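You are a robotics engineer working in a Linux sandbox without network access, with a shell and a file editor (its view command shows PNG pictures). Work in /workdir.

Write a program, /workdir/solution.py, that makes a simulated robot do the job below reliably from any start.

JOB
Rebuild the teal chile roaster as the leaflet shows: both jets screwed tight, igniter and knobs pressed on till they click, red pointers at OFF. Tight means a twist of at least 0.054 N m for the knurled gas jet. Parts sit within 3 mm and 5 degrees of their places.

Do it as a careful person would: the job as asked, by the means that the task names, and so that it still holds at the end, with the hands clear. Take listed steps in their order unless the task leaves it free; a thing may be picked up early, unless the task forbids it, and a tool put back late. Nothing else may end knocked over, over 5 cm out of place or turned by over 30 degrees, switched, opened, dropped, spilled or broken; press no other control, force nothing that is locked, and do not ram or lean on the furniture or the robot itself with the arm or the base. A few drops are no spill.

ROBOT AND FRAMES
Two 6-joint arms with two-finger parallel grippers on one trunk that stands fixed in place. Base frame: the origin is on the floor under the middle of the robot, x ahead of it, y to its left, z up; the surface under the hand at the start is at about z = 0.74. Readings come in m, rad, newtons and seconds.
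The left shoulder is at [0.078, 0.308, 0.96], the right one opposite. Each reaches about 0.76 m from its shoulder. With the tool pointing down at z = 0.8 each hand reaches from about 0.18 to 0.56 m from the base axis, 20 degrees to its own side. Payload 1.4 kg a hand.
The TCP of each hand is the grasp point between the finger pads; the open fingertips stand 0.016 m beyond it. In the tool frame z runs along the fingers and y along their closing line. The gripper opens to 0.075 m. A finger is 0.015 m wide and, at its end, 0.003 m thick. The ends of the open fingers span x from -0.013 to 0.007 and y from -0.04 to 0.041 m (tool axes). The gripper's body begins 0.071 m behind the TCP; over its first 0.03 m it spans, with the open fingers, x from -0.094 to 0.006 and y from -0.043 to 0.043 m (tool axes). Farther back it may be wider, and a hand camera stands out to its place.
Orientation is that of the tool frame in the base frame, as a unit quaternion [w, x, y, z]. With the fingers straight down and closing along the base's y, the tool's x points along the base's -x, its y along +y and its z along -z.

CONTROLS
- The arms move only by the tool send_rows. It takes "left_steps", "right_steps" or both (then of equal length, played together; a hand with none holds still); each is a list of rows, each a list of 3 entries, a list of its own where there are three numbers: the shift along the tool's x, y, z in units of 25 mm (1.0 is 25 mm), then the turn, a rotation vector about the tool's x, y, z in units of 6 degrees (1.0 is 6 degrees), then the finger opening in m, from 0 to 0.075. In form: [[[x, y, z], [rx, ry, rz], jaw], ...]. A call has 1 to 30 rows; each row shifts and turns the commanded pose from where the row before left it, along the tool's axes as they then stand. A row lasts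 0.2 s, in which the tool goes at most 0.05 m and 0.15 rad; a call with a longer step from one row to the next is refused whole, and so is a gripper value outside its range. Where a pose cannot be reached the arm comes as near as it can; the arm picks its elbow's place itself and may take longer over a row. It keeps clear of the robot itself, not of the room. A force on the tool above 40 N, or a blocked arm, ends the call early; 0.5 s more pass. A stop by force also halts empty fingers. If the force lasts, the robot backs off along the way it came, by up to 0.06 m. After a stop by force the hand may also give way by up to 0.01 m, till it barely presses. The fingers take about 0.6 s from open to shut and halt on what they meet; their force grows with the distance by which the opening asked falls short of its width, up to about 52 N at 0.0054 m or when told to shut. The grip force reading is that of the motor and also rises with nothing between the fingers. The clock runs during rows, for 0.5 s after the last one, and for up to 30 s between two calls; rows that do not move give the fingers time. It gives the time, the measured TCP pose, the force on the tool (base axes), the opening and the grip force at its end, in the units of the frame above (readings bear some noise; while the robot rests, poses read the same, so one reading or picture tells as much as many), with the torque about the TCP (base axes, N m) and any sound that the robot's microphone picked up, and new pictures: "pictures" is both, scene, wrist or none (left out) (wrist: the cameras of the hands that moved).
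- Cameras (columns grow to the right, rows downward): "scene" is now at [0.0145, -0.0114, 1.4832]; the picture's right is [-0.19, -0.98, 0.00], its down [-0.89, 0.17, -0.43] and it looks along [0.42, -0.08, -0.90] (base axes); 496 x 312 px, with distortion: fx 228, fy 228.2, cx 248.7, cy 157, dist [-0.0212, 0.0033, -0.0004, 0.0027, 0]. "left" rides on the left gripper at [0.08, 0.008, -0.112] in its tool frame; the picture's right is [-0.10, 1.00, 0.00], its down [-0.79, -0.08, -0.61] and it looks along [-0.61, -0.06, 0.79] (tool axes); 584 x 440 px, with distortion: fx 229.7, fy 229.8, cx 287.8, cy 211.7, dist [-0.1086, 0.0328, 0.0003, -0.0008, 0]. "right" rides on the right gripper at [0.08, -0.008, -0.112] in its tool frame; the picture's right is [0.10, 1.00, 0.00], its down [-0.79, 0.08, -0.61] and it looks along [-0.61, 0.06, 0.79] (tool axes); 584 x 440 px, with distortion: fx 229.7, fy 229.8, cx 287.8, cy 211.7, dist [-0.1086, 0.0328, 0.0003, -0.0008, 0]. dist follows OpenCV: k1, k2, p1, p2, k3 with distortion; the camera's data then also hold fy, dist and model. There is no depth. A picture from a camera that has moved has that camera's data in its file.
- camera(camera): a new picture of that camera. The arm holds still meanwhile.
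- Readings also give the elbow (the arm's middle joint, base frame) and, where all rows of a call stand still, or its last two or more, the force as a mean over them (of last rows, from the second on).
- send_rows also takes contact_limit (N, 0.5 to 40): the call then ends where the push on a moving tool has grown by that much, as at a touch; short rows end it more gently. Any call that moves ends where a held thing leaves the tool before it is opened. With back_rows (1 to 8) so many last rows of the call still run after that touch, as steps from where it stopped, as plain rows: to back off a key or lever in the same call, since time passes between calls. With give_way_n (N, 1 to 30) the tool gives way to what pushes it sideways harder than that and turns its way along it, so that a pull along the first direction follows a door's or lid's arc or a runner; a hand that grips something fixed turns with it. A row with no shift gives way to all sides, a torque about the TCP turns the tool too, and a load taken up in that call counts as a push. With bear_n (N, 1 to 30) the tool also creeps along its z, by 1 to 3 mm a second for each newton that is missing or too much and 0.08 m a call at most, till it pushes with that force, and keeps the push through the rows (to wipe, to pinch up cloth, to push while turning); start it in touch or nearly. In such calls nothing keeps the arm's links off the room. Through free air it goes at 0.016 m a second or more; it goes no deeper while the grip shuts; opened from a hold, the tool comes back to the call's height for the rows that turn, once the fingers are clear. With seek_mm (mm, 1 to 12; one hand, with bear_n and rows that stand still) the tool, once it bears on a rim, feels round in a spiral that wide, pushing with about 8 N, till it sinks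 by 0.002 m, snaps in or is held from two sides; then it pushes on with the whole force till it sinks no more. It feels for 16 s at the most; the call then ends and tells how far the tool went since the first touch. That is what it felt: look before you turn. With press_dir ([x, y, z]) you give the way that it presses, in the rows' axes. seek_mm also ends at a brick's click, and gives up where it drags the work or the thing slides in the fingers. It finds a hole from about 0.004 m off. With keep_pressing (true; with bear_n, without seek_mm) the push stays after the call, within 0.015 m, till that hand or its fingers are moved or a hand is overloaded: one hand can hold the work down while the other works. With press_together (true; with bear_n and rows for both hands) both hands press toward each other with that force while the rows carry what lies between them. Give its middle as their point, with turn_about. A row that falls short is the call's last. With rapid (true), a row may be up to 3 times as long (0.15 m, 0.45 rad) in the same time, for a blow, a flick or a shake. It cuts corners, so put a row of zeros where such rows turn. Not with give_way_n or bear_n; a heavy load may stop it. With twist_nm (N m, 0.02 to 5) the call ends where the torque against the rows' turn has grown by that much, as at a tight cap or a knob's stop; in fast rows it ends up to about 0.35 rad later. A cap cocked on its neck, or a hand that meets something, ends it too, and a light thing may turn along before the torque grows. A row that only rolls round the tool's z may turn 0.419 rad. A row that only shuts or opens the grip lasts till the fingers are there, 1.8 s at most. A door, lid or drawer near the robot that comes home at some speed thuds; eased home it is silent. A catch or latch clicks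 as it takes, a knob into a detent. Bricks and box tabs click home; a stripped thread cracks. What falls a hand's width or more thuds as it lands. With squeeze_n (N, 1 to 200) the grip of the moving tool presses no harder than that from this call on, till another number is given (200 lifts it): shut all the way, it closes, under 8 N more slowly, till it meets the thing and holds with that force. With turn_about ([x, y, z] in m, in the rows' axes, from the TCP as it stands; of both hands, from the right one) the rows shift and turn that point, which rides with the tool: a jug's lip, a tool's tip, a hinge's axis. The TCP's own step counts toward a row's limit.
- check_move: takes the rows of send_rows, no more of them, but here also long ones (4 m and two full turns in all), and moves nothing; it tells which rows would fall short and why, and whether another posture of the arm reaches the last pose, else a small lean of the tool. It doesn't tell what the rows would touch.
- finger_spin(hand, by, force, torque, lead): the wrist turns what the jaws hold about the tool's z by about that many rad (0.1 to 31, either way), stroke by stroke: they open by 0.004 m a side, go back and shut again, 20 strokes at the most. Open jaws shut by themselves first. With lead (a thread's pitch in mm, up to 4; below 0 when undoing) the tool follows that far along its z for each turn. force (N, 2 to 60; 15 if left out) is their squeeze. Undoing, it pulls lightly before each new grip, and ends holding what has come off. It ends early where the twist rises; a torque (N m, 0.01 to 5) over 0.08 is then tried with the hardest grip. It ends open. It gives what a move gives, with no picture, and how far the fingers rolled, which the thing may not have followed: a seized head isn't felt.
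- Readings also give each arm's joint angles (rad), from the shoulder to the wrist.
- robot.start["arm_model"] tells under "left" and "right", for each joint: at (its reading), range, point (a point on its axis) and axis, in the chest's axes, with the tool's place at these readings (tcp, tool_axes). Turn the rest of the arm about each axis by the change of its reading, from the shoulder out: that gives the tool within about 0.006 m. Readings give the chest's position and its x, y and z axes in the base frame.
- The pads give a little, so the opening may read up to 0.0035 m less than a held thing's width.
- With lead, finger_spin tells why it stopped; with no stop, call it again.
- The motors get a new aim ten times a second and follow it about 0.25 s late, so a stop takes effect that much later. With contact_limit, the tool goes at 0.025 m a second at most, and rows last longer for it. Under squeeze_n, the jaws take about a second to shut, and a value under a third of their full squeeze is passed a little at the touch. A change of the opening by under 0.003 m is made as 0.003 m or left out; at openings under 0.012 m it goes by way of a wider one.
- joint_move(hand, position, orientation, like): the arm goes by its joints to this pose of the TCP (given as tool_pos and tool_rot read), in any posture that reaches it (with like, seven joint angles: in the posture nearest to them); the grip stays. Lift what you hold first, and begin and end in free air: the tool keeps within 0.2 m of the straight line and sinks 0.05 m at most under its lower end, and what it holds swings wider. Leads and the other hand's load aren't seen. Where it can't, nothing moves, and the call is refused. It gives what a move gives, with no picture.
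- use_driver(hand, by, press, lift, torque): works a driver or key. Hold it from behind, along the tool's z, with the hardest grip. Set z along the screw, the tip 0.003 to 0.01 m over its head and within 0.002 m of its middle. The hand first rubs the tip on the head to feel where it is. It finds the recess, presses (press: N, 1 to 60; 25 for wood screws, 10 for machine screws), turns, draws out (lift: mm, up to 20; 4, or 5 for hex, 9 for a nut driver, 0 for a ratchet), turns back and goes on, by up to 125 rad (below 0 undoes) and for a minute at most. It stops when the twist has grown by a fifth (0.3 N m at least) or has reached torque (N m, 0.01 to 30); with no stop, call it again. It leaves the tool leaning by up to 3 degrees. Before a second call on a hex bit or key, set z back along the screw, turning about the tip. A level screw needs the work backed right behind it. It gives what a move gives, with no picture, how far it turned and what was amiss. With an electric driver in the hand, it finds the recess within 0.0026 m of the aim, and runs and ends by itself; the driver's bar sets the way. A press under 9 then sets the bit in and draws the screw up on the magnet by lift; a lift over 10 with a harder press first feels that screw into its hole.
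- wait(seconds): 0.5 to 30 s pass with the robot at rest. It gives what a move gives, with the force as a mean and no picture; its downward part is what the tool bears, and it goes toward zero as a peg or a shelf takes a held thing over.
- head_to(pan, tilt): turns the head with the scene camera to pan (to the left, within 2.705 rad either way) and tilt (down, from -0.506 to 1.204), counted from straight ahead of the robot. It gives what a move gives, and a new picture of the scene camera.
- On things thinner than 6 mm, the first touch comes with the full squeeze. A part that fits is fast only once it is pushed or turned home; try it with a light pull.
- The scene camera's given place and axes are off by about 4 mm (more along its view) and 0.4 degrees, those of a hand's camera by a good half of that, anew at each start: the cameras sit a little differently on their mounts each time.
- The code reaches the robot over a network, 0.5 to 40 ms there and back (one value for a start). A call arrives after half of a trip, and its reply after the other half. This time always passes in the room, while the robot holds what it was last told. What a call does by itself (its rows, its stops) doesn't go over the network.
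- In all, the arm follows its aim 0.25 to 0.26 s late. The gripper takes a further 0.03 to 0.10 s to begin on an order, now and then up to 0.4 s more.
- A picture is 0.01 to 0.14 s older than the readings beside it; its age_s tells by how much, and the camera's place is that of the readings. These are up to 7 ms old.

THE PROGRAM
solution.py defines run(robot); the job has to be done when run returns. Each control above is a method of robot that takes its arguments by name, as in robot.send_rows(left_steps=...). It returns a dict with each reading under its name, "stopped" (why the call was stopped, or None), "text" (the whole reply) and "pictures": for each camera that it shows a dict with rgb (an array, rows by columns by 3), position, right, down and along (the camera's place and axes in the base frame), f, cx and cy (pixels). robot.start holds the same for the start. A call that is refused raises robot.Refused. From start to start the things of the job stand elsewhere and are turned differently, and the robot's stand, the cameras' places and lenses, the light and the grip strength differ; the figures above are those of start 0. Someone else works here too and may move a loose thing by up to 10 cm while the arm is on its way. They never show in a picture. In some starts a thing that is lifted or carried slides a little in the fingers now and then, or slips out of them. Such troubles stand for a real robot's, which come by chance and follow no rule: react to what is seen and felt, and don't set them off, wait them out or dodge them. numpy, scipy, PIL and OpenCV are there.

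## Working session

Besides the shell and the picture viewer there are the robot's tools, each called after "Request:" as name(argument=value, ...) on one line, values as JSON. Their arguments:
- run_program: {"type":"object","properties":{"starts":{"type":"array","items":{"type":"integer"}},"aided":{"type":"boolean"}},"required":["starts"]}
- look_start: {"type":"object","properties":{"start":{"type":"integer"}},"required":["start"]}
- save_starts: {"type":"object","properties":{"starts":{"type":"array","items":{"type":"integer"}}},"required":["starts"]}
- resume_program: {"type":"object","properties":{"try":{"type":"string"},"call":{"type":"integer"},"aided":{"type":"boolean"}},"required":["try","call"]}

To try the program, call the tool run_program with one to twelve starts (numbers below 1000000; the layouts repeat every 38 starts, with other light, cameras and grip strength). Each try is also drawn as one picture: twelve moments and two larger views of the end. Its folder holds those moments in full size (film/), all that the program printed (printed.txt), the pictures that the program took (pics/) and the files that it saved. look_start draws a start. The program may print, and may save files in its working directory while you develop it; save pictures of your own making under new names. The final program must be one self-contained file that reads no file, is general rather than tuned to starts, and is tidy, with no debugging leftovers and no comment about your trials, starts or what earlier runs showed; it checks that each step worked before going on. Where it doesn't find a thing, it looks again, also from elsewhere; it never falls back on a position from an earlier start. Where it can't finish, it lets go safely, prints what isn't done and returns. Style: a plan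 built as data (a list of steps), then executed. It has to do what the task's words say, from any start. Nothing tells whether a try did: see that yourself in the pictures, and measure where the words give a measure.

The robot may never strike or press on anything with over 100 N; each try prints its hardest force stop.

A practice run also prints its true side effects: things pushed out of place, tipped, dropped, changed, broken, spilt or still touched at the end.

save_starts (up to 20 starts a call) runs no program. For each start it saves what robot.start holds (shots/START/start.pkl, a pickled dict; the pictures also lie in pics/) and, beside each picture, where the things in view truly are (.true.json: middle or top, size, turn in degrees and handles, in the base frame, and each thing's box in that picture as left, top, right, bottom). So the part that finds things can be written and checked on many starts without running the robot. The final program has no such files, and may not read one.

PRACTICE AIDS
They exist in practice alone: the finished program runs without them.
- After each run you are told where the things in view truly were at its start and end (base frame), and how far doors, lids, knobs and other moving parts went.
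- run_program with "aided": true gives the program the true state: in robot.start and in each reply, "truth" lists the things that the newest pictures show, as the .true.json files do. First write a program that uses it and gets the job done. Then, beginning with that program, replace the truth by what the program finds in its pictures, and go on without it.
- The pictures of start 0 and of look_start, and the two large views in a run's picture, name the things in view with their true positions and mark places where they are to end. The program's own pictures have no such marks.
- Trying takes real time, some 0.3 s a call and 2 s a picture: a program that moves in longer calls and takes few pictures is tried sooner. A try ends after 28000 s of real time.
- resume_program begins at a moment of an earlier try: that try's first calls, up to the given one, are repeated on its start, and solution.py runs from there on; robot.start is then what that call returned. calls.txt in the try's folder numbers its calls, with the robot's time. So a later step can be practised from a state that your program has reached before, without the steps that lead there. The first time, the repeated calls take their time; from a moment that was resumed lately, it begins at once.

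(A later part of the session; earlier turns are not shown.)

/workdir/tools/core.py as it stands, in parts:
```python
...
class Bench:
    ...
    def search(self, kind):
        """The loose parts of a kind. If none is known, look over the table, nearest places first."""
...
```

```bash
cd /workdir; grep -v "sight \(stand\|board\)" runs/034_start2/log.txt | cut -c1-190 | awk '!/screw [0-9]/ || ++k%4==0 || /screw 1[0-9][0-9][0-9]/'
```

```text
#0 t0 ===== get_bearings real 0 cpu 0
#1 t1 overview roaster (602.7 5.6 797.9 | yaw 0.5 tilt 0.2) s0.64 n454 | err (-596.0 0.0 0.0 | 0.0 0.0 0.0)
#1 t1 overview board (563.5 298.3 740.8 | yaw -0.0 tilt 0.1) s0.88 n180 
#1 t1 overview stand (456.3 -283.8 739.5 | yaw 1.1 tilt 0.1) s0.95 n82 
#3 t6 fingers (260.9 304.8 912.0 | yaw 100.0 tilt 0.5) s0.90 n96 [-4. -1.  1.] 
#6 t10 sight roaster s0.25 n390 (-1.6 -4.3 -9.9 | -0.2 1.6 -0.4) 1.19 | err (6.7 5.6 0.0 | 0.0 0.0 0.5)
#6 t10 sight roaster s0.82 n383 (-3.3 -9.6 -4.8 | -0.4 -0.2 -0.3) 2.24 | err (6.7 5.6 0.0 | 0.0 0.0 0.5)
#9 t20 fingers (258.8 -295.4 905.6 | yaw -54.6 tilt 0.5) s0.81 n96 [ 4.6 -0.1 -4.8] 
#12 t24 sight roaster s0.84 n387 (-4.0 4.9 -7.2 | -2.4 1.1 3.4) 2.96 | err (4.2 0.1 0.0 | 0.0 0.0 0.3)
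#12 t24 ===== bring_roaster real 22 cpu 3
#16 t36 sight roaster s0.40 n346 (2.0 -0.8 1.6 | 0.2 -0.3 -0.2) 1.43 | err (2.9 3.3 0.0 | 0.0 0.0 0.5)
#20 t45 reached (0.7 -0.1 0.9 | -0.3 -0.3 0.1)
#21 t46 gripped 17.90 18.80 (1.1 0.7 1.0 | -0.1 -0.4 0.1)
#31 t59 drag (427.9 4.0 819.0 | yaw -44.3 tilt 33.8) (6.5 1.0 0.1 | -0.5 -0.2 0.7) 17.00 17.90
#35 t63 sight roaster s0.28 n357 (2.2 2.8 2.0 | 1.1 -0.3 1.5) 5.43 | err (-5.2 -0.5 0.0 | 0.0 0.0 -0.6)
#38 t67 sight roaster s0.28 n388 (3.1 3.1 0.4 | 0.5 0.0 0.8) 1.23 | err (-5.2 -0.5 0.0 | 0.0 0.0 -0.6)
#38 t67 sight roaster s0.69 n386 (8.6 3.7 0.2 | 0.1 0.1 1.1) 2.07 | err (-5.2 -0.5 0.0 | 0.0 0.0 -0.6)
#41 t74 sight roaster s0.75 n324 (1.4 2.0 2.1 | 0.4 0.3 0.2) 4.54 | err (1.6 2.2 0.0 | 0.0 0.0 0.4)
#45 t82 reached (-0.4 0.4 0.6 | 0.0 -0.1 -0.0)
#46 t83 gripped 17.90 18.80 (0.0 0.0 1.5 | 0.1 0.0 -0.2)
#57 t97 drag (343.6 3.2 820.6 | yaw -43.3 tilt 18.9) (7.3 0.2 1.0 | -0.6 -0.8 0.3) 17.00 17.90
#61 t102 sight roaster s0.37 n351 (4.1 -1.0 -0.5 | 0.4 -0.9 1.0) 6.53 | err (-6.7 3.8 0.0 | 0.0 0.0 -0.4)
#64 t106 sight roaster s0.29 n388 (0.1 0.2 -1.7 | -1.1 -0.6 1.2) 8.35 | err (-6.7 3.8 0.0 | 0.0 0.0 -0.4)
#64 t106 sight roaster s0.63 n385 (7.7 -0.5 -1.0 | 0.2 0.0 0.9) 2.77 | err (-6.7 3.8 0.0 | 0.0 0.0 -0.4)
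#67 t112 sight roaster s0.72 n319 (-0.5 -0.4 1.2 | 0.2 0.2 0.0) 1.51 | err (-0.3 3.6 0.0 | 0.0 0.0 0.5)
#70 t119 reached (0.1 0.6 -0.1 | -0.1 -0.2 0.1)
#71 t120 gripped 17.60 18.80 (0.6 1.4 0.5 | 0.1 -0.4 0.2)
#85 t137 drag (278.1 2.5 819.3 | yaw -39.0 tilt 3.9) (11.0 -0.6 1.5 | -0.6 -0.4 0.0) 17.00 17.60
#89 t142 sight roaster s0.36 n342 (5.1 -0.3 0.4 | 0.5 -1.4 1.3) 13.92 | err (-9.0 3.4 0.0 | 0.0 0.0 -1.4)
#92 t145 sight roaster s0.20 n384 (0.8 0.2 0.9 | -0.1 0.6 -0.1) 2.98 | err (-9.0 3.4 0.0 | 0.0 0.0 -1.4)
#92 t145 sight roaster s0.60 n385 (8.8 -0.5 -0.1 | 0.2 0.1 1.4) 2.39 | err (-9.0 3.4 0.0 | 0.0 0.0 -1.4)
#92 t145 ===== survey_parts real 144 cpu 5
#96 t154 sight roaster s1.00 n65 (-3.7 0.7 -2.2 | -0.7 0.5 0.2) 1.69 | err (-1.6 2.9 0.0 | 0.0 0.0 -0.1)
#96 t154 stock roasting screen (622.5 -262.9 738.9 | yaw 49.6 tilt 0.7) s0.64 n227 1.44 | err [23.7 64.  -1.6] tilt 0 dyaw -40.4
#96 t154 stock large flame cover (589.5 -252.5 740.5 | yaw 0.0 tilt 0.3) s0.35 n142 0.83 | err [  91.4 -617.5   -5.5] tilt 0
#96 t154 stock pan support (453.1 -315.3 745.7 | yaw 1.3 tilt 0.2) s0.96 n81 1.77 | err [ 1.3 -1.   0.2] tilt 0 dyaw 0.3
#96 t154 stock pan support (452.5 -354.3 745.8 | yaw -1.6 tilt 0.2) s0.96 n55 1.71 | err [-0.4 -1.   0.3] tilt 0 dyaw -2.6
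#96 t154 stock pan support (454.1 -394.9 745.2 | yaw 0.3 tilt 0.2) s0.99 n67 1.70 | err [ 1.5 -0.8 -0.4] tilt 0 dyaw -0.7
#96 t154 stock pan support (450.6 -275.4 746.1 | yaw 0.5 tilt 0.2) s0.73 n84 1.57 | err [-0.1 -1.3  0.6] tilt 0 dyaw -0.5
#96 t154 stock igniter (450.8 -224.9 753.0 | yaw 1.3 tilt 0.1) s0.90 n29 1.45 | err [0.8 0.1 0. ] tilt 0
#96 t154 stock gas jet (427.3 -174.3 762.1 | yaw 1.3 tilt 0.0) s0.88 n23 1.80 | err [ 0.3  0.7 -0.4] tilt 0
#96 t154 stock gas jet (474.1 -173.3 762.0 | yaw 1.3 tilt 0.0) s0.66 n23 1.59 | err [ 1.1  0.7 -0.5] tilt 0
#99 t160 again pan support (452.3 -318.5 745.5 | yaw 1.7 tilt 0.1) s0.78 n72 | err [ 0.5 -4.   0.1] tilt 0 dyaw 0.7
#99 t160 again pan support (453.4 -358.2 745.5 | yaw 1.9 tilt 0.2) s0.79 n61 | err [ 0.6 -3.5  0.1] tilt 0 dyaw 0.9
#99 t160 again pan support (450.2 -274.6 746.1 | yaw 25.8 tilt 0.0) s0.52 n64 | err [-2.4  7.8  0.6] tilt 0 dyaw 24.8
#99 t160 again igniter (450.4 -228.1 753.2 | yaw 1.3 tilt 0.2) s1.00 n32 | err [ 0.4 -3.2  0.2] tilt 0
#99 t160 stock roasting screen (622.5 -266.9 739.6 | yaw -89.5 tilt 0.8) s0.71 n503 1.95 | err [ 0.6 -2.6 -1.3] tilt 0 dyaw 0.5
#99 t160 stock small flame cover (482.2 -288.6 762.0 | yaw 0.0 tilt 0.0) s0.42 n45 0.76 | err [ -47.9 -543.6   14.8] tilt 0
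#103 t170 stock large flame cover (493.4 369.7 743.3 | yaw -1.5 tilt 0.8) s0.99 n166 1.91 | err [-4.5  4.7 -2.7] tilt 0
#103 t170 stock large flame cover (493.4 369.7 743.4 | yaw -1.0 tilt 0.8) s0.99 n166 0.99 | err [-4.5  4.7 -2.6] tilt 0
#103 t170 stock large flame cover (493.4 369.7 743.3 | yaw -0.9 tilt 0.8) s0.99 n166 0.99 | err [-4.5  4.7 -2.7] tilt 0
#103 t170 stock large flame cover (493.4 369.7 743.3 | yaw -0.5 tilt 0.8) s0.98 n169 0.98 | err [-4.5  4.7 -2.7] tilt 0
#103 t170 stock large flame ring (642.7 371.7 744.8 | yaw -0.1 tilt 0.4) s0.96 n85 1.94 | err [-4.3  4.7 -1.6] tilt 0
#103 t170 stock large flame ring (642.7 371.7 744.8 | yaw -0.3 tilt 0.4) s0.96 n85 0.96 | err [-4.3  4.7 -1.6] tilt 0
#103 t170 stock burner body (642.8 225.1 745.2 | yaw 179.7 tilt 0.3) s0.91 n54 2.06 | err [-4.   4.1 -0.3] tilt 0 dyaw -0.3
#103 t170 stock small flame cover (525.6 259.1 745.1 | yaw 0.2 tilt 0.3) s0.86 n56 1.86 | err [-4.4  4.1 -2.1] tilt 0
#103 t170 stock small flame cover (525.7 259.1 745.1 | yaw 0.1 tilt 0.3) s0.85 n55 0.85 | err [-4.4  4.1 -2.1] tilt 0
#103 t170 stock small flame cover (525.6 259.1 745.1 | yaw 0.1 tilt 0.3) s0.85 n55 0.85 | err [-4.4  4.1 -2.1] tilt 0
#103 t170 stock small flame cover (525.7 259.1 745.1 | yaw -0.0 tilt 0.3) s0.85 n55 0.85 | err [-4.4  4.1 -2.1] tilt 0
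#103 t170 stock gas knob (440.1 190.7 746.7 | yaw 24.4 tilt 0.2) s0.87 n82 1.99 | err [-4.9  3.6  0.6] tilt 0 dyaw -0.6
#103 t170 stock gas knob (440.0 190.7 746.9 | yaw 23.2 tilt 0.3) s0.85 n80 0.85 | err [-5.1  3.8  0.8] tilt 0 dyaw -1.8
#103 t170 stock gas knob (391.9 276.7 746.2 | yaw 33.6 tilt 4.4) s0.73 n84 1.71 | err [-4.2  3.1  2. ] tilt 12 dyaw 16.6
#103 t170 stock gas knob (393.0 275.8 745.5 | yaw 16.5 tilt 4.9) s0.74 n88 0.73 | err [-3.9  4.   1.3] tilt 12 dyaw -0.5
#103 t170 stock small flame ring (525.4 186.8 745.9 | yaw 0.0 tilt 0.1) s0.94 n62 1.90 | err [-4.7  3.8 -0.4] tilt 0
#103 t170 stock small flame ring (525.4 186.8 745.9 | yaw 0.0 tilt 0.1) s0.94 n62 0.94 | err [-4.7  3.8 -0.4] tilt 0
#103 t170 stock small flame ring (523.8 196.1 746.0 | yaw 0.0 tilt 0.0) s0.32 n65 0.32 | err [-6.3 13.2 -0.2] tilt 0
#106 t178 sight roaster s0.87 n194 (-1.3 -1.8 -0.9 | 0.4 -0.0 0.1) 3.46 | err (-2.6 3.4 0.0 | 0.0 0.0 -0.1)
#106 t178 again large flame cover (496.4 371.9 745.5 | yaw -1.3 tilt 0.3) s0.79 n125 | err [-1.6  7.  -0.5] tilt 0
#106 t178 again burner body (646.4 227.5 745.8 | yaw -0.0 tilt 0.4) s0.82 n149 | err [-0.5  6.4  0.3] tilt 0 dyaw -0.0
#106 t178 again small flame cover (528.4 261.0 746.1 | yaw 0.2 tilt 0.0) s0.94 n62 | err [-1.7  6.  -1.1] tilt 0
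#106 t178 again gas knob (442.6 192.2 745.8 | yaw 25.2 tilt 0.0) s0.78 n72 | err [-2.5  5.1 -0.3] tilt 0 dyaw 0.2
#106 t178 again gas knob (399.7 279.7 746.2 | yaw 17.4 tilt 17.1) s0.86 n82 | err [-1.5  6.3  1.4] tilt 12 dyaw 0.4
#106 t178 ===== seat_part screw in the left gas jet real 176 cpu 15
#106 t178 route 0.00 right (427.3 -174.3 762.0 | yaw 1.3 tilt 0.0) (428.8 -174.3 781.5 | yaw 0.0 tilt 0.0) 1.20
#110 t190 sight roaster s0.91 n109 (1.0 -2.2 1.5 | 0.0 0.1 -0.1) 2.50 | err (-2.8 2.8 0.0 | 0.0 0.0 -0.1)
#110 t190 again gas jet (427.0 -175.4 762.1 | yaw 1.2 tilt 0.0) s0.94 n37 | err [-0.  -0.4 -0.4] tilt 0
#116 t203 reached (0.1 0.1 0.8 | 0.1 -0.1 0.2)
#117 t204 gripped 14.00 13.70 (-0.1 0.6 0.5 | 0.1 -0.1 0.2)
#118 t205 station 0.03 True (356.8 26.1 803.0 | yaw -56.1 tilt 0.0)
#122 t212 sight roaster s0.32 n346 (-0.0 -1.0 0.4 | -0.6 -1.3 -0.2) 7.41 | err (-2.7 2.3 0.0 | 0.0 0.0 -0.1)
#122 t212 load gas jet (355.7 24.1 815.7 | yaw -56.2 tilt 0.6) s0.73 n26 (-0.3 -0.1 -0.1 | 0.2 -0.1 -0.0) | err [-0.2 -1.8  2.2] rel [ 2.1 -4.3  2.2] true [-3.2 24.7 13.5] tilt 1
#122 t212 TROUBLE the roaster is not where it was
#127 t217 sight roaster s0.73 n368 (1.1 -3.5 -0.4 | 0.7 0.3 -0.0) 10.69 | err (-2.7 2.3 0.0 | 0.0 0.0 -0.1)
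#127 t217 station 0.04 True (356.5 25.8 803.0 | yaw 138.9 tilt 0.0)
#131 t227 sight roaster s0.74 n317 (-0.6 2.0 1.7 | 0.2 0.1 0.3) 6.00 | err (-3.0 2.0 0.0 | 0.0 0.0 -0.1)
#131 t227 load gas jet (356.7 23.1 819.5 | yaw 138.7 tilt 0.6) s0.90 n33 (1.2 0.5 -0.0 | 0.1 0.5 -0.0) | err [-1.4  1.1  1. ] rel [ 1.7 -1.3  1. ] true [-1.5 20.6 18.5] tilt 1
#135 t236 poised (-0.6 0.3 9.2 | -0.1 0.2 0.2) [0. 0.] w14.0 bend 1.06
#137 t244 lowered (1.4 0.8 4.8 | 0.2 -0.6 0.0) 4.82 w14.0 bend 1.08
#140 t247 sight roaster s0.76 n317 (0.4 -0.3 0.0 | 0.1 0.1 0.1) 1.40 | err (-3.2 2.3 0.0 | 0.0 0.0 -0.1)
#140 t247 load gas jet (355.4 25.5 817.5 | yaw 138.8 tilt 0.1) s0.77 n31 (0.2 0.2 -0.1 | -0.1 0.1 0.0) | err [-0.6  0.5  1. ] rel [ 2.5 -1.9  1. ] true [-3.3 23.7 16.5] tilt 1
#144 t256 poised (-1.4 2.4 9.2 | 0.1 -0.1 0.2) [-1.2  0.9] w14.0 bend 1.07
#146 t264 lowered (-1.4 1.8 5.1 | 0.3 -0.3 0.1) 5.12 w14.0 bend 1.09
#149 t267 sight roaster s0.75 n316 (0.2 0.2 0.2 | 0.1 0.0 0.1) 0.84 | err (-3.2 2.2 0.0 | 0.0 0.0 -0.0)
#149 t267 load gas jet (355.2 26.3 818.1 | yaw 138.8 tilt 0.4) s0.93 n30 (-0.3 0.1 -0.3 | -0.2 0.2 0.0) | err [-0.8  1.4  0.6] rel [ 2.3 -1.1  0.6] true [-3.3 23.7 17.5] tilt 1
#150 t270 poised (1.4 -0.8 8.2 | -0.0 0.2 0.1) [ 1.2 -0.9] w14.0 bend 1.07
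#152 t277 lowered (1.3 -1.1 0.8 | 0.1 -0.1 -0.1) 0.77 w14.0 bend 1.10
#159 t288 sight roaster s0.82 n335 (0.5 -0.6 0.3 | 1.0 0.3 -0.1) 5.77 | err (-3.2 2.2 0.0 | 0.0 0.0 -0.0)
#159 t288 inspect gas jet (355.8 26.4 804.8 | yaw 138.8 tilt 1.2) s0.92 n39 | err [-2.1  3.5  1.3] rel [1.2 1.2 1.3] true [-1.4 21.5  3.5] tilt 0
#162 t294 sight roaster s0.76 n294 (0.2 0.5 0.2 | 0.7 0.5 0.4) 5.56 | err (-3.2 2.2 0.0 | 0.0 0.0 -0.1)
#162 t294 inspect gas jet (356.7 25.7 804.0 | yaw 138.8 tilt 1.1) s0.84 n40 | err [-1.4  2.8  0.5] rel [1.9 0.7 0.5] true [-1.4 21.5  3.5] tilt 0
#162 t294 confirm [ 0.5 -0.2  1. ] 1.06 -0.12
#162 t294 ===== screw screw in the left gas jet real 306 cpu 17
#166 t305 sight roaster s0.71 n341 (-1.3 0.2 0.8 | -0.1 0.2 -0.1) 1.71 | err (-3.2 2.0 0.0 | 0.0 0.0 -0.1)
#170 t313 reached (0.1 -0.7 -0.4 | -0.1 0.3 -0.2)
#171 t314 gripped 14.00 13.70 (0.8 0.8 -0.9 | 0.2 -0.1 -0.2)
#184 t336 screw 124.00 0.05 0.05 13.20 (1.2 1.6 0.6 | 0.0 0.1 0.8)
#192 t352 screw 248.00 0.02 0.05 13.40 (-0.9 0.7 -0.4 | -0.2 -0.1 0.5)
#196 t358 screw 372.00 0.05 0.05 13.20 (0.8 1.0 0.4 | 0.3 0.2 0.8)
#204 t374 screw 496.00 0.04 0.05 13.70 (-1.6 0.9 0.3 | 0.0 0.5 0.6)
#208 t379 screw 620.00 0.01 0.05 13.40 (1.6 1.0 0.7 | 0.3 0.1 0.5)
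#216 t395 screw 744.00 0.02 0.05 13.70 (-0.5 0.8 0.6 | -0.4 0.2 0.4)
#220 t400 screw 868.00 0.05 0.05 13.40 (1.5 0.1 0.8 | 0.0 -0.1 0.6)
#228 t417 screw 992.00 0.01 0.05 14.00 (-0.2 1.7 -0.1 | 0.2 0.3 0.5)
#229 t418 screw 1023.00 0.01 0.05 14.00 (0.8 1.3 -0.1 | 0.5 0.4 0.6)
#232 t422 screw 1047.00 0.06 0.05 14.00 (1.4 1.0 -0.5 | 0.4 -0.0 0.5)
#235 t426 screw 1071.00 0.11 0.05 14.00 (1.6 0.4 -1.2 | -0.0 -0.0 1.1)
#240 t438 screw 1095.00 0.10 0.05 14.00 (-1.4 -0.8 -0.0 | -0.2 0.0 0.9)
#243 t441 ===== seat_part screw in the right gas jet real 469 cpu 17
#243 t441 route 0.00 right (474.1 -173.3 762.0 | yaw 1.3 tilt 0.0) (474.0 -171.8 781.5 | yaw 0.0 tilt 0.0) 1.09
#247 t452 sight roaster s0.76 n192 (0.7 -0.3 -0.7 | -0.2 0.3 -0.0) 1.49 | err (-3.5 1.9 0.0 | 0.0 0.0 -0.1)
#247 t452 again gas jet (472.7 -164.9 762.0 | yaw 1.3 tilt 0.0) s0.30 n37 | err [28.7 17.1 -0.5] tilt 0
#247 t452 TROUBLE the gas jet is not where it was
#252 t458 sight roaster s0.81 n139 (0.3 0.3 -1.4 | -0.2 -0.3 -0.1) 1.05 | err (-3.4 1.8 0.0 | 0.0 0.0 -0.1)
#252 t458 again pan support (454.7 -274.1 746.2 | yaw 0.0 tilt 0.0) s0.82 n56 | err [ 3.9 -0.2  0.7] tilt 0 dyaw -1.0
#252 t458 again igniter (450.0 -224.9 752.9 | yaw 1.3 tilt 0.0) s0.57 n30 | err [ 0.   0.1 -0.1] tilt 0
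#252 t458 stock gas jet (443.5 -182.1 761.9 | yaw 0.0 tilt 0.0) s0.97 n24 1.61 | err [-0.5 -0.1 -0.6] tilt 0
#252 t458 stock gas jet (443.5 -182.1 761.9 | yaw -0.0 tilt 0.0) s0.97 n24 0.97 | err [-0.5 -0.1 -0.6] tilt 0
#252 t458 stock gas jet (443.4 -182.1 761.9 | yaw -0.0 tilt 0.0) s0.97 n24 0.97 | err [-0.6 -0.1 -0.6] tilt 0
#252 t458 stock gas jet (443.4 -182.1 761.9 | yaw -0.0 tilt 0.0) s0.97 n24 0.97 | err [-0.6 -0.1 -0.6] tilt 0
#252 t458 route 0.00 right (443.5 -182.1 762.0 | yaw 0.0 tilt 0.0) (445.0 -182.1 781.5 | yaw 0.0 tilt 0.0) 1.10
#255 t466 sight roaster s1.00 n75 (-0.2 0.1 -0.9 | -0.3 0.2 -0.2) 1.62 | err (-3.4 1.8 0.0 | 0.0 0.0 -0.1)
#255 t466 again gas jet (444.1 -183.1 762.0 | yaw 0.0 tilt 0.0) s0.97 n37 | err [ 0.1 -1.1 -0.5] tilt 0
#261 t479 reached (-0.7 -0.4 -0.6 | -0.1 0.1 -0.2)
#262 t480 gripped 14.00 13.70 (-0.5 -0.2 -0.2 | 0.0 0.1 -0.1)
#263 t482 station 0.03 True (359.1 -18.8 803.0 | yaw -71.1 tilt 0.0)
#267 t489 sight roaster s0.70 n308 (0.3 0.3 0.6 | 0.4 0.1 -0.0) 0.83 | err (-3.4 1.8 0.0 | 0.0 0.0 -0.1)
#267 t489 load gas jet (358.0 -20.6 816.8 | yaw -71.1 tilt 1.1) s0.75 n23 (0.3 0.1 0.0 | 0.2 -0.2 -0.0) | err [-2.   1.6  0.3] rel [ 1.4 -0.3  0.3] true [ -2.6 -23.5  16.5] tilt 1
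#271 t498 poised (0.6 1.1 10.2 | 0.0 -0.3 -0.0) [0. 0.] w14.0 bend 1.39
#273 t505 lowered (1.1 -0.5 -0.1 | 0.1 -0.6 -0.1) -0.06 w14.0 bend 1.42
#279 t511 sight roaster s0.75 n296 (0.0 1.1 0.2 | 0.3 0.0 0.1) 1.71 | err (-3.4 1.8 0.0 | 0.0 0.0 -0.1)
#279 t511 inspect gas jet (358.5 -17.7 806.0 | yaw -71.2 tilt 0.5) s0.76 n40 | err [-2.4  2.3  2.5] rel [0.9 0.4 2.5] true [ -1.5 -21.6   3.5] tilt 0
#282 t517 sight roaster s0.69 n358 (0.3 1.2 0.1 | 0.6 0.5 0.3) 4.93 | err (-3.3 1.8 0.0 | 0.0 0.0 -0.1)
#282 t517 inspect gas jet (359.7 -18.8 803.9 | yaw -71.1 tilt 0.4) s0.78 n40 | err [-1.2  1.3  0.4] rel [ 2.  -0.8  0.4] true [ -1.5 -21.6   3.5] tilt 0
#282 t517 confirm [ 0.5 -0.1  0.9] 0.40 -0.13
#282 t517 ===== screw screw in the right gas jet real 543 cpu 20
#285 t522 sight roaster s0.80 n347 (-0.4 -1.0 0.1 | 0.3 0.3 0.1) 2.37 | err (-3.3 1.9 0.0 | 0.0 0.0 -0.0)
#290 t533 reached (0.8 0.7 0.6 | -0.0 -0.1 0.1)
#291 t534 gripped 13.20 13.70 (1.4 -0.6 0.5 | -0.1 -0.3 0.1)
#303 t554 screw 124.00 0.01 0.06 14.00 (0.2 -0.6 0.6 | -0.4 -0.1 0.6)
#311 t571 screw 248.00 0.03 0.06 13.20 (1.1 1.4 0.1 | 0.6 -0.4 0.5)
#315 t576 screw 372.00 0.01 0.06 12.90 (2.6 -0.2 0.0 | -0.2 -0.5 0.7)
#323 t592 screw 496.00 0.04 0.06 13.20 (1.4 0.1 -1.5 | 0.3 -0.0 0.3)
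#327 t598 screw 620.00 0.02 0.06 12.90 (2.3 -0.8 -1.5 | -0.4 0.0 0.5)
#335 t614 screw 744.00 0.01 0.06 13.20 (1.6 1.3 2.1 | 0.1 -0.9 0.7)
#339 t619 screw 868.00 0.02 0.06 12.90 (1.6 -0.2 1.5 | -0.3 0.0 0.4)
#348 t638 screw 992.00 0.04 0.06 13.20 (2.6 1.3 -0.7 | 0.0 -0.7 0.7)
#349 t639 screw 1023.00 -0.00 0.06 12.90 (2.8 0.3 -0.7 | -0.2 -0.7 0.4)
#352 t642 screw 1047.00 0.06 0.06 13.20 (0.2 1.4 -0.8 | -0.3 -0.2 0.8)
#355 t646 screw 1071.00 0.13 0.06 13.20 (0.8 1.0 -0.4 | 0.1 -0.2 1.3)
#360 t658 screw 1095.00 0.10 0.06 12.90 (0.1 2.8 -0.7 | 0.5 0.1 1.3)
#363 t661 ===== seat_part press in the igniter real 719 cpu 21
#363 t661 route 0.00 right (450.0 -224.9 753.0 | yaw 1.3 tilt 0.0) (451.5 -224.9 783.0 | yaw 0.0 tilt 0.0) 1.11
#366 t669 sight roaster s1.00 n64 (-1.0 0.9 -2.4 | -0.6 0.3 -0.1) 5.41 | err (-3.3 1.8 0.0 | 0.0 0.0 -0.0)
#366 t669 again igniter (449.6 -225.7 752.9 | yaw 1.3 tilt 0.1) s0.97 n41 | err [-0.5 -0.7 -0.1] tilt 0
#371 t680 reached (0.2 -0.3 -0.4 | -0.1 0.1 0.4)
#372 t682 gripped 10.60 10.60 (0.1 -0.2 -0.6 | -0.0 0.1 0.3)
#373 t683 station 0.01 True (282.6 -1.7 802.0 | yaw 4.0 tilt 0.0)
#377 t689 sight roaster s0.92 n284 (1.3 -0.5 0.7 | 0.4 0.0 -0.0) 3.41 | err (-3.4 1.9 0.0 | 0.0 0.0 -0.0)
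#377 t689 load igniter (278.8 -3.1 817.0 | yaw 4.2 tilt 1.0) s0.76 n21 (-0.0 -0.1 0.2 | 0.0 -0.8 -0.0) | err [-4.4  1.1  1. ] rel [-1.2 -0.7  1. ] true [-78.1  -0.2  16. ] tilt 1
#379 t694 poised (0.3 0.1 10.9 | -0.1 -0.1 -0.0) [0. 0.] w10.6 bend 1.28
#381 t702 lowered (-0.1 0.2 1.1 | -0.0 -0.2 -0.1) 1.14 w10.6 bend 1.30
#387 t709 sight roaster s0.82 n333 (1.8 -0.4 -0.3 | 0.2 0.2 -0.3) 4.81 | err (-3.2 1.9 0.0 | 0.0 0.0 -0.0)
#387 t709 inspect igniter (283.3 -1.2 804.3 | yaw 3.8 tilt 0.5) s0.71 n41 | err [-2.8  1.8  2.3] rel [ 0.2 -0.1  2.3] true [-75.1   0.6   2. ] tilt 0
#390 t714 sight roaster s0.78 n348 (0.3 0.7 -0.3 | 0.4 0.6 0.4) 5.71 | err (-3.1 1.8 0.0 | 0.0 0.0 -0.1)
#390 t714 inspect igniter (283.9 -1.7 801.8 | yaw 3.8 tilt 1.0) s0.71 n45 | err [-2.3  1.2 -0.2] rel [ 0.6 -0.7 -0.2] true [-75.1   0.6   2. ] tilt 0
#390 t714 confirm [ 0.9  0.1 -0.2] 1.01 -0.22
#390 t714 ===== press press in the igniter real 772 cpu 22
#390 t714 press 0.00 left (284.6 -1.7 832.0 | yaw 0.0 tilt 0.0)
#394 t724 sight roaster s0.91 n286 (1.4 1.8 0.0 | -0.2 0.2 0.1) 3.80 | err (-2.9 1.8 0.0 | 0.0 0.0 -0.0)
#397 t730 reached (-0.7 -0.1 1.1 | 0.0 -0.2 -0.0)
#398 t732 gripped 10.60 10.60 (-0.5 -0.2 1.1 | 0.0 -0.2 -0.0)
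#400 t735 push 8 (0.5 0.3 -1.2 | 0.1 -0.3 0.0) 0
#402 t737 push 12 (0.9 0.6 -1.9 | 0.2 -0.3 0.0) 0
#403 t738    ** send_rows heard: snap
#404 t739 push 16 (1.1 1.2 -3.3 | 0.5 -0.2 0.1) 1
#407 t742 ===== seat_part set the burner body over the jets real 798 cpu 23
#407 t742 route 16.51 left (646.4 227.5 746.0 | yaw -0.0 tilt 0.0) (639.7 228.7 788.4 | yaw -10.0 tilt 40.0) 0.96
#410 t749 again burner body (645.3 226.7 746.7 | yaw 0.5 tilt 0.0) s0.89 n256 | err [-1.7  5.7  1.2] tilt 0 dyaw 0.5
#416 t762 reached (1.6 0.7 1.9 | -0.2 -0.3 -0.0)
#417 t763 gripped 28.60 28.60 (1.5 -0.3 1.8 | -0.4 -0.3 0.1)
#418 t765 station 9.08 True (358.2 4.0 800.0 | yaw 4.0 tilt 0.0)
#422 t772 sight roaster s0.87 n126 (1.2 -0.6 1.2 | -0.3 0.1 0.3) 2.92 | err (-2.7 2.4 0.0 | 0.0 0.0 0.0)
#422 t772 load burner body (357.0 2.6 826.7 | yaw 4.0 tilt 0.5) s0.56 n282 (0.6 0.2 -0.6 | -0.2 0.1 0.1) | err [-3.2  2.5  0.2] rel [-0.5  0.1  0.2] true [-1.1 -1.5 26.5] tilt 1 dyaw 0.0
#423 t775 poised (0.4 -0.1 20.6 | -0.1 -0.0 0.2) [0. 0.] w28.6 bend 1.73
#425 t786 lowered (-0.1 1.5 3.7 | 0.7 -0.0 -0.4) 3.69 w28.6 bend 1.75
#428 t790 sight roaster s0.81 n123 (-0.0 -0.4 -0.2 | -0.0 0.1 0.1) 1.19 | err (-2.7 2.5 0.0 | 0.0 0.0 0.0)
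#428 t790 load burner body (357.5 2.7 821.4 | yaw 4.3 tilt 0.4) s0.56 n274 (2.7 -0.3 3.0 | 0.1 -0.3 -0.6) | err [-3.5  2.9  0.9] rel [-0.7  0.6  0.9] true [-0.1 -1.6 20.5] tilt 1 dyaw 0.3
#429 t793 poised (2.0 -0.7 20.9 | -0.3 -0.0 0.2) [ 2.  -0.3] w28.6 bend 1.71
#431 t804 lowered (3.3 0.3 3.1 | 0.4 -0.3 -0.4) 3.10 w28.6 bend 1.74
#434 t807 sight roaster s0.82 n122 (1.1 0.8 -0.2 | 0.0 0.1 0.2) 7.73 | err (-2.7 2.4 0.0 | 0.0 0.0 0.0)
#434 t807 load burner body (356.0 2.4 827.7 | yaw 3.8 tilt 4.5) s0.70 n289 (1.8 -0.3 -1.4 | 0.5 4.3 -0.1) | err [-2.3  3.5  0.2] rel [0.3 1.  0.2] true [-1.1 -2.5 27.5] tilt 5 dyaw -0.2
#437 t814 poised (-1.9 0.0 20.4 | -0.0 -0.3 0.0) [-2.   0.3] w28.6 bend 1.79
#439 t825 lowered (-4.5 1.1 -0.8 | 0.1 0.4 -0.1) -0.85 w28.6 bend 1.82
#445 t832 sight roaster s0.80 n239 (0.7 0.5 -0.7 | 0.3 0.2 0.1) 2.00 | err (-2.6 2.5 0.0 | 0.0 0.0 0.1)
#445 t832 inspect burner body (357.0 7.2 802.0 | yaw 4.3 tilt 0.8) s0.73 n185 | err [-0.8  5.3  1.5] rel [2.  2.7 1.5] true [-2.9  0.6  0.5] tilt 0 dyaw 0.3
#448 t838 sight roaster s0.96 n222 (-0.8 -0.5 -1.4 | 0.1 0.2 -0.1) 2.48 | err (-2.6 2.5 0.0 | 0.0 0.0 0.1)
#448 t838 inspect burner body (357.2 4.2 801.0 | yaw 4.1 tilt 0.8) s0.79 n187 | err [-1.1  2.1  0.5] rel [ 1.5 -0.2  0.5] true [-2.9  0.6  0.5] tilt 0 dyaw 0.1
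#448 t838 confirm [-1.1  0.4  1. ] 0.83 0.05
#448 t838 ===== stand_back real 904 cpu 26
#449 t842 end real 907 cpu 26
```

View /workdir/runs/034_start2/film.png

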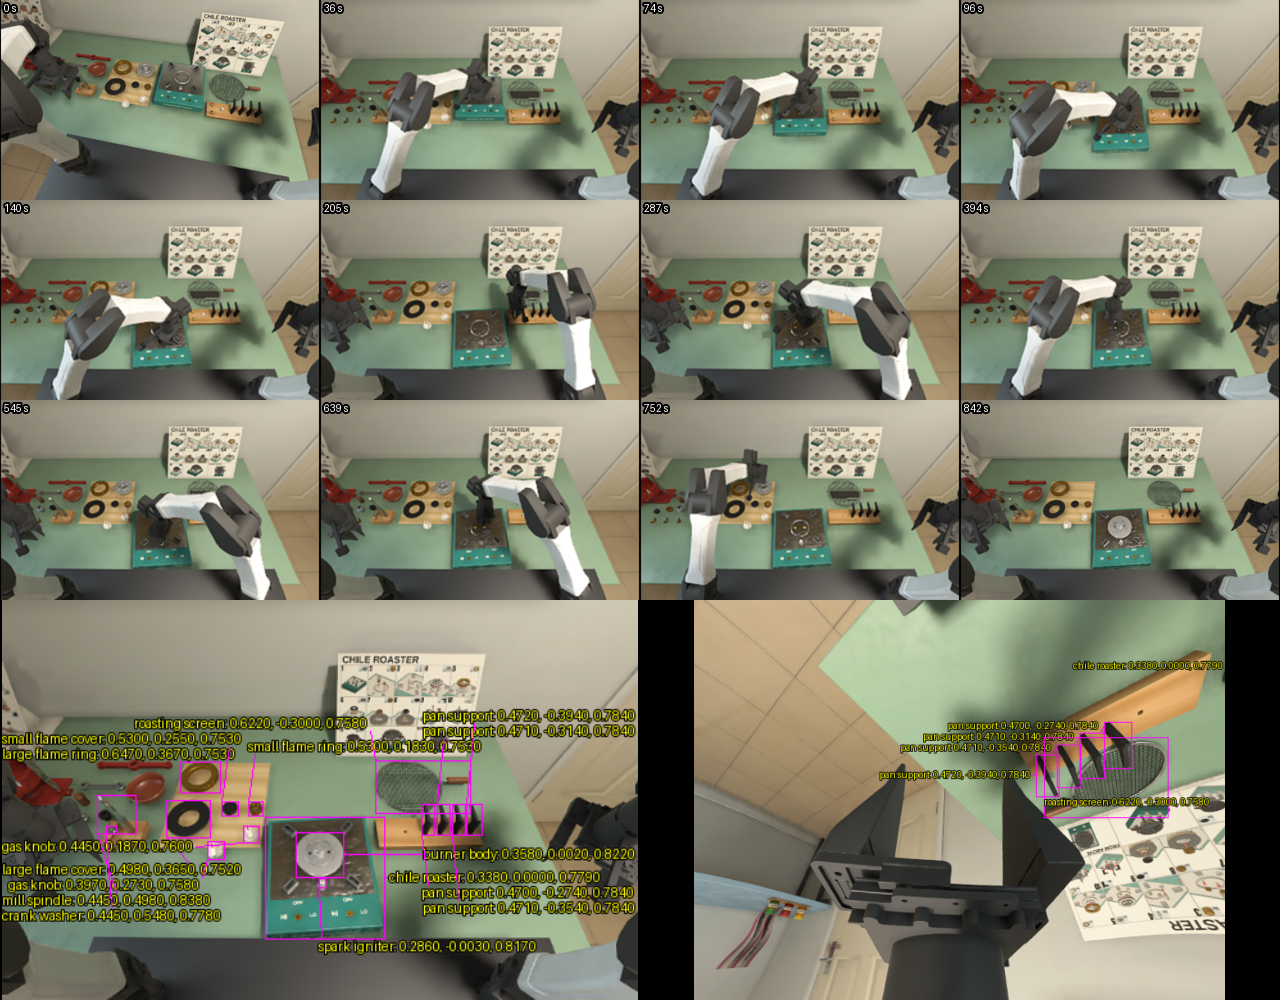

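```bash
cd /workdir; cat > tools/lg.py <<'E'
import sys,glob,re
# lg.py run [start] [level] [from] [to]
run=int(sys.argv[1]); start=sys.argv[2] if len(sys.argv)>2 else '*'; level=int(sys.argv[3]) if len(sys.argv)>3 else 0
lo=int(sys.argv[4]) if len(sys.argv)>4 else 0; hi=int(sys.argv[5]) if len(sys.argv)>5 else 10**9
for f in sorted(glob.glob(f'/workdir/runs/{run:03d}_start{start}/log.txt')):
    print('#####',f.split('/')[-2]); L=open(f).read().split('\n'); row=''
    for i,l in enumerate(L):
        m=re.match(r'#(\d+) t(\d+) +(.*)',l)
        if not m:
            if l: print(l[:200])
            continue
        n,t,x=int(m[1]),m[2],m[3]
        if not lo<=n<=hi: continue
        if level>=1:
            if level==1 and (re.match(r'sight (stand|board)|stock|push|reached|station .* True',x) or (x.startswith('sight') and float(re.search(r's(\d\.\d+)',x)[1])>=0.5) or (x.startswith('screw') and 'screw' in L[i+1] and 'screw' in L[min(i+2,len(L)-1)] and 'screw' in L[min(i+3,len(L)-1)])): continue
            if level==1: x=re.sub(r'^((?:load|inspect|again) [a-z ]+?) \([^)]*\)',r'\1',x)
            print(f'#{n}',re.sub(r'  +',' ',x)[:190]); continue
        w=x.split()
        if x.startswith('====='):
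            if w[1] in('screw','press'): row+=' '+w[1].upper(); continue
            if row: print(row)
            row=f'#{n} t{t} '+(' '.join(w[-7:-4]) if w[1]=='seat_part' else w[1])+':'
        elif x.startswith('TROUBLE'): row+=f' !!#{n}[{x[8:70]}]'
        elif x.startswith('route'): row+=' %s%.0f'%(w[2][0].upper(),float(w[1]))
        elif x.startswith('station') and w[2]=='False': row+=' via'
        elif x.startswith('lowered'): row+=' d'+re.search(r'\) (\S+)',x)[1][:-1]
        elif x.startswith(('load','inspect')): row+=' '+x[0]+re.search(r' s\d?(\.\d+)',x)[1]
        elif x.startswith('confirm'): row+=' '+re.sub(r'\[ +','[',re.sub(r'  +',' ',x[8:]))
        elif x.startswith('screw') and not 'screw' in L[i+1].split()[2:3]: row+=' %.0f/%s'%(float(w[1]),w[2])
        elif x.startswith('push') and w[-1]=='1': row+=' '+w[1]+'N'
        elif x.startswith('**') and 'heard: snap' not in x or x.startswith('REFUSED'): row+=f' #{n}<{x[3:70]}>'
        elif x.startswith('end'): row+=f' END t{t} '+x[4:]
    if row: print(row)
E
python tools/lg.py 34; python tools/lg.py 34 4 1 100 | head -90
```

```text
##### 034_start2
#0 t0 get_bearings:
#12 t24 bring_roaster:
#92 t145 survey_parts:
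#106 t178 left gas jet: R0 l.73 !!#122[the roaster is not where it was] l.90 d4.8 l.77 d5.1 l.93 d0.7 i.92 i.84 [0.5 -0.2 1. ] 1.06 -0.12 SCREW 1095/0.10
#243 t441 right gas jet: R0 !!#247[the gas jet is not where it was] R0 l.75 d-0.0 i.76 i.78 [0.5 -0.1 0.9] 0.40 -0.13 SCREW 1095/0.10
#363 t661 in the igniter: R0 l.76 d1.1 i.71 i.71 [0.9 0.1 -0.2] 1.01 -0.22 PRESS 16N
#407 t742 over the jets: L17 l.56 d3.6 l.56 d3.1 l.70 d-0.8 i.73 i.79 [-1.1 0.4 1. ] 0.83 0.05
#448 t838 stand_back: END t842 real 907 cpu 26
##### 034_start4
#0 t0 get_bearings:
#14 t32 bring_roaster:
#84 t136 survey_parts:
#97 t165 left gas jet: R0 l.73 d0.8 i.85 i.68 [0.4 -0.6 2.5] 1.32 -0.14 SCREW 1095/0.12
#208 t380 right gas jet: R0 l.80 d2.8 l.92 d8.2 l.83 d3.2 i.86 i.83 [0.1 -0.5 1.7] 0.51 0.20 SCREW 1287/0.09
#363 t658 in the igniter: R0 l.64 d1.6 i.97 i.51 [1.5 0.2 0.2] 1.03 0.18 PRESS 16N
#407 t738 over the jets: L17 !!#410[the burner body is not where it was] L16 l.63 d0.4 i.73 i.80 [0.6 -1.3 0.8] 1.19 0.32
#440 t803 stand_back: END t807 real 881 cpu 24
##### 034_start4
#101 again gas jet s0.72 n39 | err [-5.3 -4.5 -0.4] tilt 0
#106 gripped 13.90 13.70 (0.1 0.2 1.0 | 0.1 -0.0 -0.0)
#111 load gas jet s0.73 n33 (1.2 1.2 -0.1 | 0.5 -0.2 0.0) | err [-6.1 -2.7 0.6] rel [ 1.4 -1.8 0.6] true [-2.4 21.5 12.5] tilt 1
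#115 poised (0.4 -1.2 8.5 | -0.0 0.1 -0.1) [0. 0.] w13.9 bend 1.10
#117 lowered (0.8 -0.4 0.9 | 0.0 -0.4 0.0) 0.88 w13.9 bend 1.12
#123 inspect gas jet s0.85 n41 | err [-5.8 -1.4 3.4] rel [ 1.2 -0.4 3.4] true [-0.5 22.6 3.5] tilt 0
#126 inspect gas jet s0.68 n45 | err [-6. -2. 2.] rel [ 1.1 -1. 2. ] true [-0.5 22.6 3.5] tilt 0
#126 confirm [ 0.4 -0.6 2.5] 1.32 -0.14
#126 ===== screw screw in the left gas jet real 228 cpu 17
#136 gripped 13.90 13.70 (0.7 1.0 1.3 | 0.3 -0.4 -0.2)
#200 screw 1071.00 0.13 0.06 13.90 (2.7 1.1 -0.9 | -0.3 -0.2 1.2)
#205 screw 1095.00 0.12 0.06 13.90 (-0.8 1.9 -1.5 | 0.3 0.2 1.4)
#208 ===== seat_part screw in the right gas jet real 408 cpu 17
#208 route 0.00 right (462.9 -188.2 762.0 | yaw 0.2 tilt 0.0) (463.3 -189.6 781.5 | yaw -116.6 tilt 0.0) 1.26
#212 again gas jet s0.74 n39 | err [-5.2 -3.7 -0.3] tilt 0
#219 gripped 13.30 13.70 (0.8 1.4 0.5 | 0.2 -0.1 -0.0)
#224 load gas jet s0.80 n25 (1.6 -0.5 0.4 | 0.0 0.2 0.0) | err [-7.2 -0.5 2.4] rel [-0.7 0.2 2.4] true [ -0.4 -21.5 14.5] tilt 0
#228 poised (0.3 1.3 9.4 | 0.1 0.1 -0.0) [0. 0.] w13.3 bend 1.43
#230 lowered (-1.3 1.1 2.9 | 0.4 0.1 0.1) 2.87 w13.3 bend 1.45
#233 load gas jet s0.92 n24 (0.3 0.1 -0.1 | 0.1 0.2 0.0) | err [-7.4 -0.2 3.5] rel [-0.9 0.6 3.5] true [ 0.7 -23.4 14.5] tilt 0
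#237 poised (0.3 -1.0 10.5 | 0.1 0.1 0.1) [ 0.9 -1.2] w13.3 bend 1.44
#239 lowered (1.1 -0.4 8.2 | 0.5 -0.1 -0.1) 8.20 w13.3 bend 1.45
#242 load gas jet s0.83 n26 (0.0 -0.1 -0.1 | 0.1 0.1 -0.0) | err [-6.9 -1. 3.5] rel [-0.5 -0.1 3.5] true [ 1.7 -23.3 15.5] tilt 1
#245 poised (-1.1 1.2 8.8 | -0.1 0.3 0.3) [-0.9 1.2] w13.3 bend 1.44
#247 lowered (-1.5 1.8 3.2 | 0.4 -0.3 0.2) 3.22 w13.3 bend 1.46
#253 inspect gas jet s0.86 n43 | err [-8.4 0.5 6.6] rel [-2.1 1.3 6.6] true [ -0.4 -21.5 3.5] tilt 0
#256 inspect gas jet s0.83 n43 | err [-6. -2. 1.2] rel [ 0.5 -1.3 1.2] true [ -0.4 -21.5 3.5] tilt 0
#256 confirm [ 0.1 -0.5 1.7] 0.51 0.20
#256 ===== screw screw in the right gas jet real 514 cpu 18
#265 gripped 13.80 13.70 (0.7 -0.4 -0.4 | -0.1 -0.2 0.1)
#354 screw 1239.00 0.05 0.02 13.10 (-1.1 0.1 -0.5 | -0.6 0.3 0.5)
#357 screw 1263.00 0.18 0.02 13.90 (-1.2 0.8 -0.5 | -0.2 0.3 1.3)
#360 screw 1287.00 0.09 0.02 13.10 (-0.3 1.4 -1.4 | -0.2 0.3 1.0)
#363 ===== seat_part press in the igniter real 734 cpu 19
#363 route 0.00 right (439.4 -239.0 753.0 | yaw 0.2 tilt 0.0) (440.9 -239.0 783.0 | yaw 0.0 tilt 0.0) 1.20
#366 again igniter s0.88 n42 | err [-5.6 -4.5 0.1] tilt 0
#370 gripped 10.70 10.60 (-0.3 0.2 -1.0 | -0.0 -0.1 0.1)
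#375 load igniter s0.64 n21 (0.3 0.3 0.0 | -0.3 0.1 -0.0) | err [-8. -1.5 1.6] rel [-1.4 -0.5 1.6] true [-75. -1.6 15. ] tilt 1
#378 poised (0.0 -0.3 11.5 | -0.0 -0.1 -0.0) [0. 0.] w10.7 bend 1.37
#380 lowered (-0.1 -0.3 1.6 | 0.1 0.1 0.2) 1.62 w10.7 bend 1.39
#386 inspect igniter s0.97 n46 | err [-6.8 -0.9 2.8] rel [-0.5 0.2 2.8] true [-74.2 0.4 2. ] tilt 0
#389 inspect igniter s0.51 n49 | err [-6.2 -1.5 0.2] rel [ 0.3 -0.4 0.2] true [-74.2 0.4 2. ] tilt 0
#389 confirm [1.5 0.2 0.2] 1.03 0.18
#389 ===== press press in the igniter real 787 cpu 21
#389 press 0.00 left (282.1 -11.6 832.0 | yaw 0.0 tilt 0.0)
#398 gripped 10.70 10.60 (0.1 -0.1 0.1 | -0.0 0.0 -0.1)
#403 ** send_rows heard: snap
#407 ===== seat_part set the burner body over the jets real 815 cpu 21
#407 route 16.61 left (644.5 222.4 746.0 | yaw -0.7 tilt 0.0) (637.7 223.7 788.4 | yaw -10.7 tilt 40.0) 0.95
#410 again burner body s0.88 n238 | err [-3. 0.9 0.3] tilt 0 dyaw 0.2
#410 TROUBLE the burner body is not where it was
#412 route 16.21 left (643.9 221.9 746.0 | yaw -179.8 tilt 0.0) (637.2 223.1 788.4 | yaw -9.8 tilt 40.0) 0.97
#415 again burner body s0.85 n251 | err [-3.2 0.3 0.7] tilt 0 dyaw 0.3
#420 gripped 28.70 28.60 (-0.4 0.6 -0.4 | 0.1 0.1 -0.0)
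#425 load burner body s0.63 n274 (1.5 -0.1 -0.3 | 0.4 -0.4 -0.0) | err [-5. 0.2 1.6] rel [1.4 0.4 1.6] true [-0.9 -0.5 23.5] tilt 1 dyaw -0.2
#429 poised (0.4 0.5 21.2 | 0.2 0.2 -0.2) [0. 0.] w28.7 bend 1.69
#431 lowered (-0.9 -0.4 0.4 | -0.1 -0.1 -0.0) 0.40 w28.7 bend 1.74
#437 inspect burner body s0.73 n178 | err [-4.8 1.6 1.3] rel [1.4 1.8 1.3] true [-0.9 -0.5 0.5] tilt 0 dyaw -0.1
#440 inspect burner body s0.80 n181 | err [-5.2 -0.8 0.3] rel [ 1.1 -0.8 0.3] true [-0.9 -0.5 0.5] tilt 0 dyaw -0.4
#440 confirm [ 0.6 -1.3 0.8] 1.19 0.32
#440 ===== stand_back real 878 cpu 24
#441 end real 881 cpu 24
```

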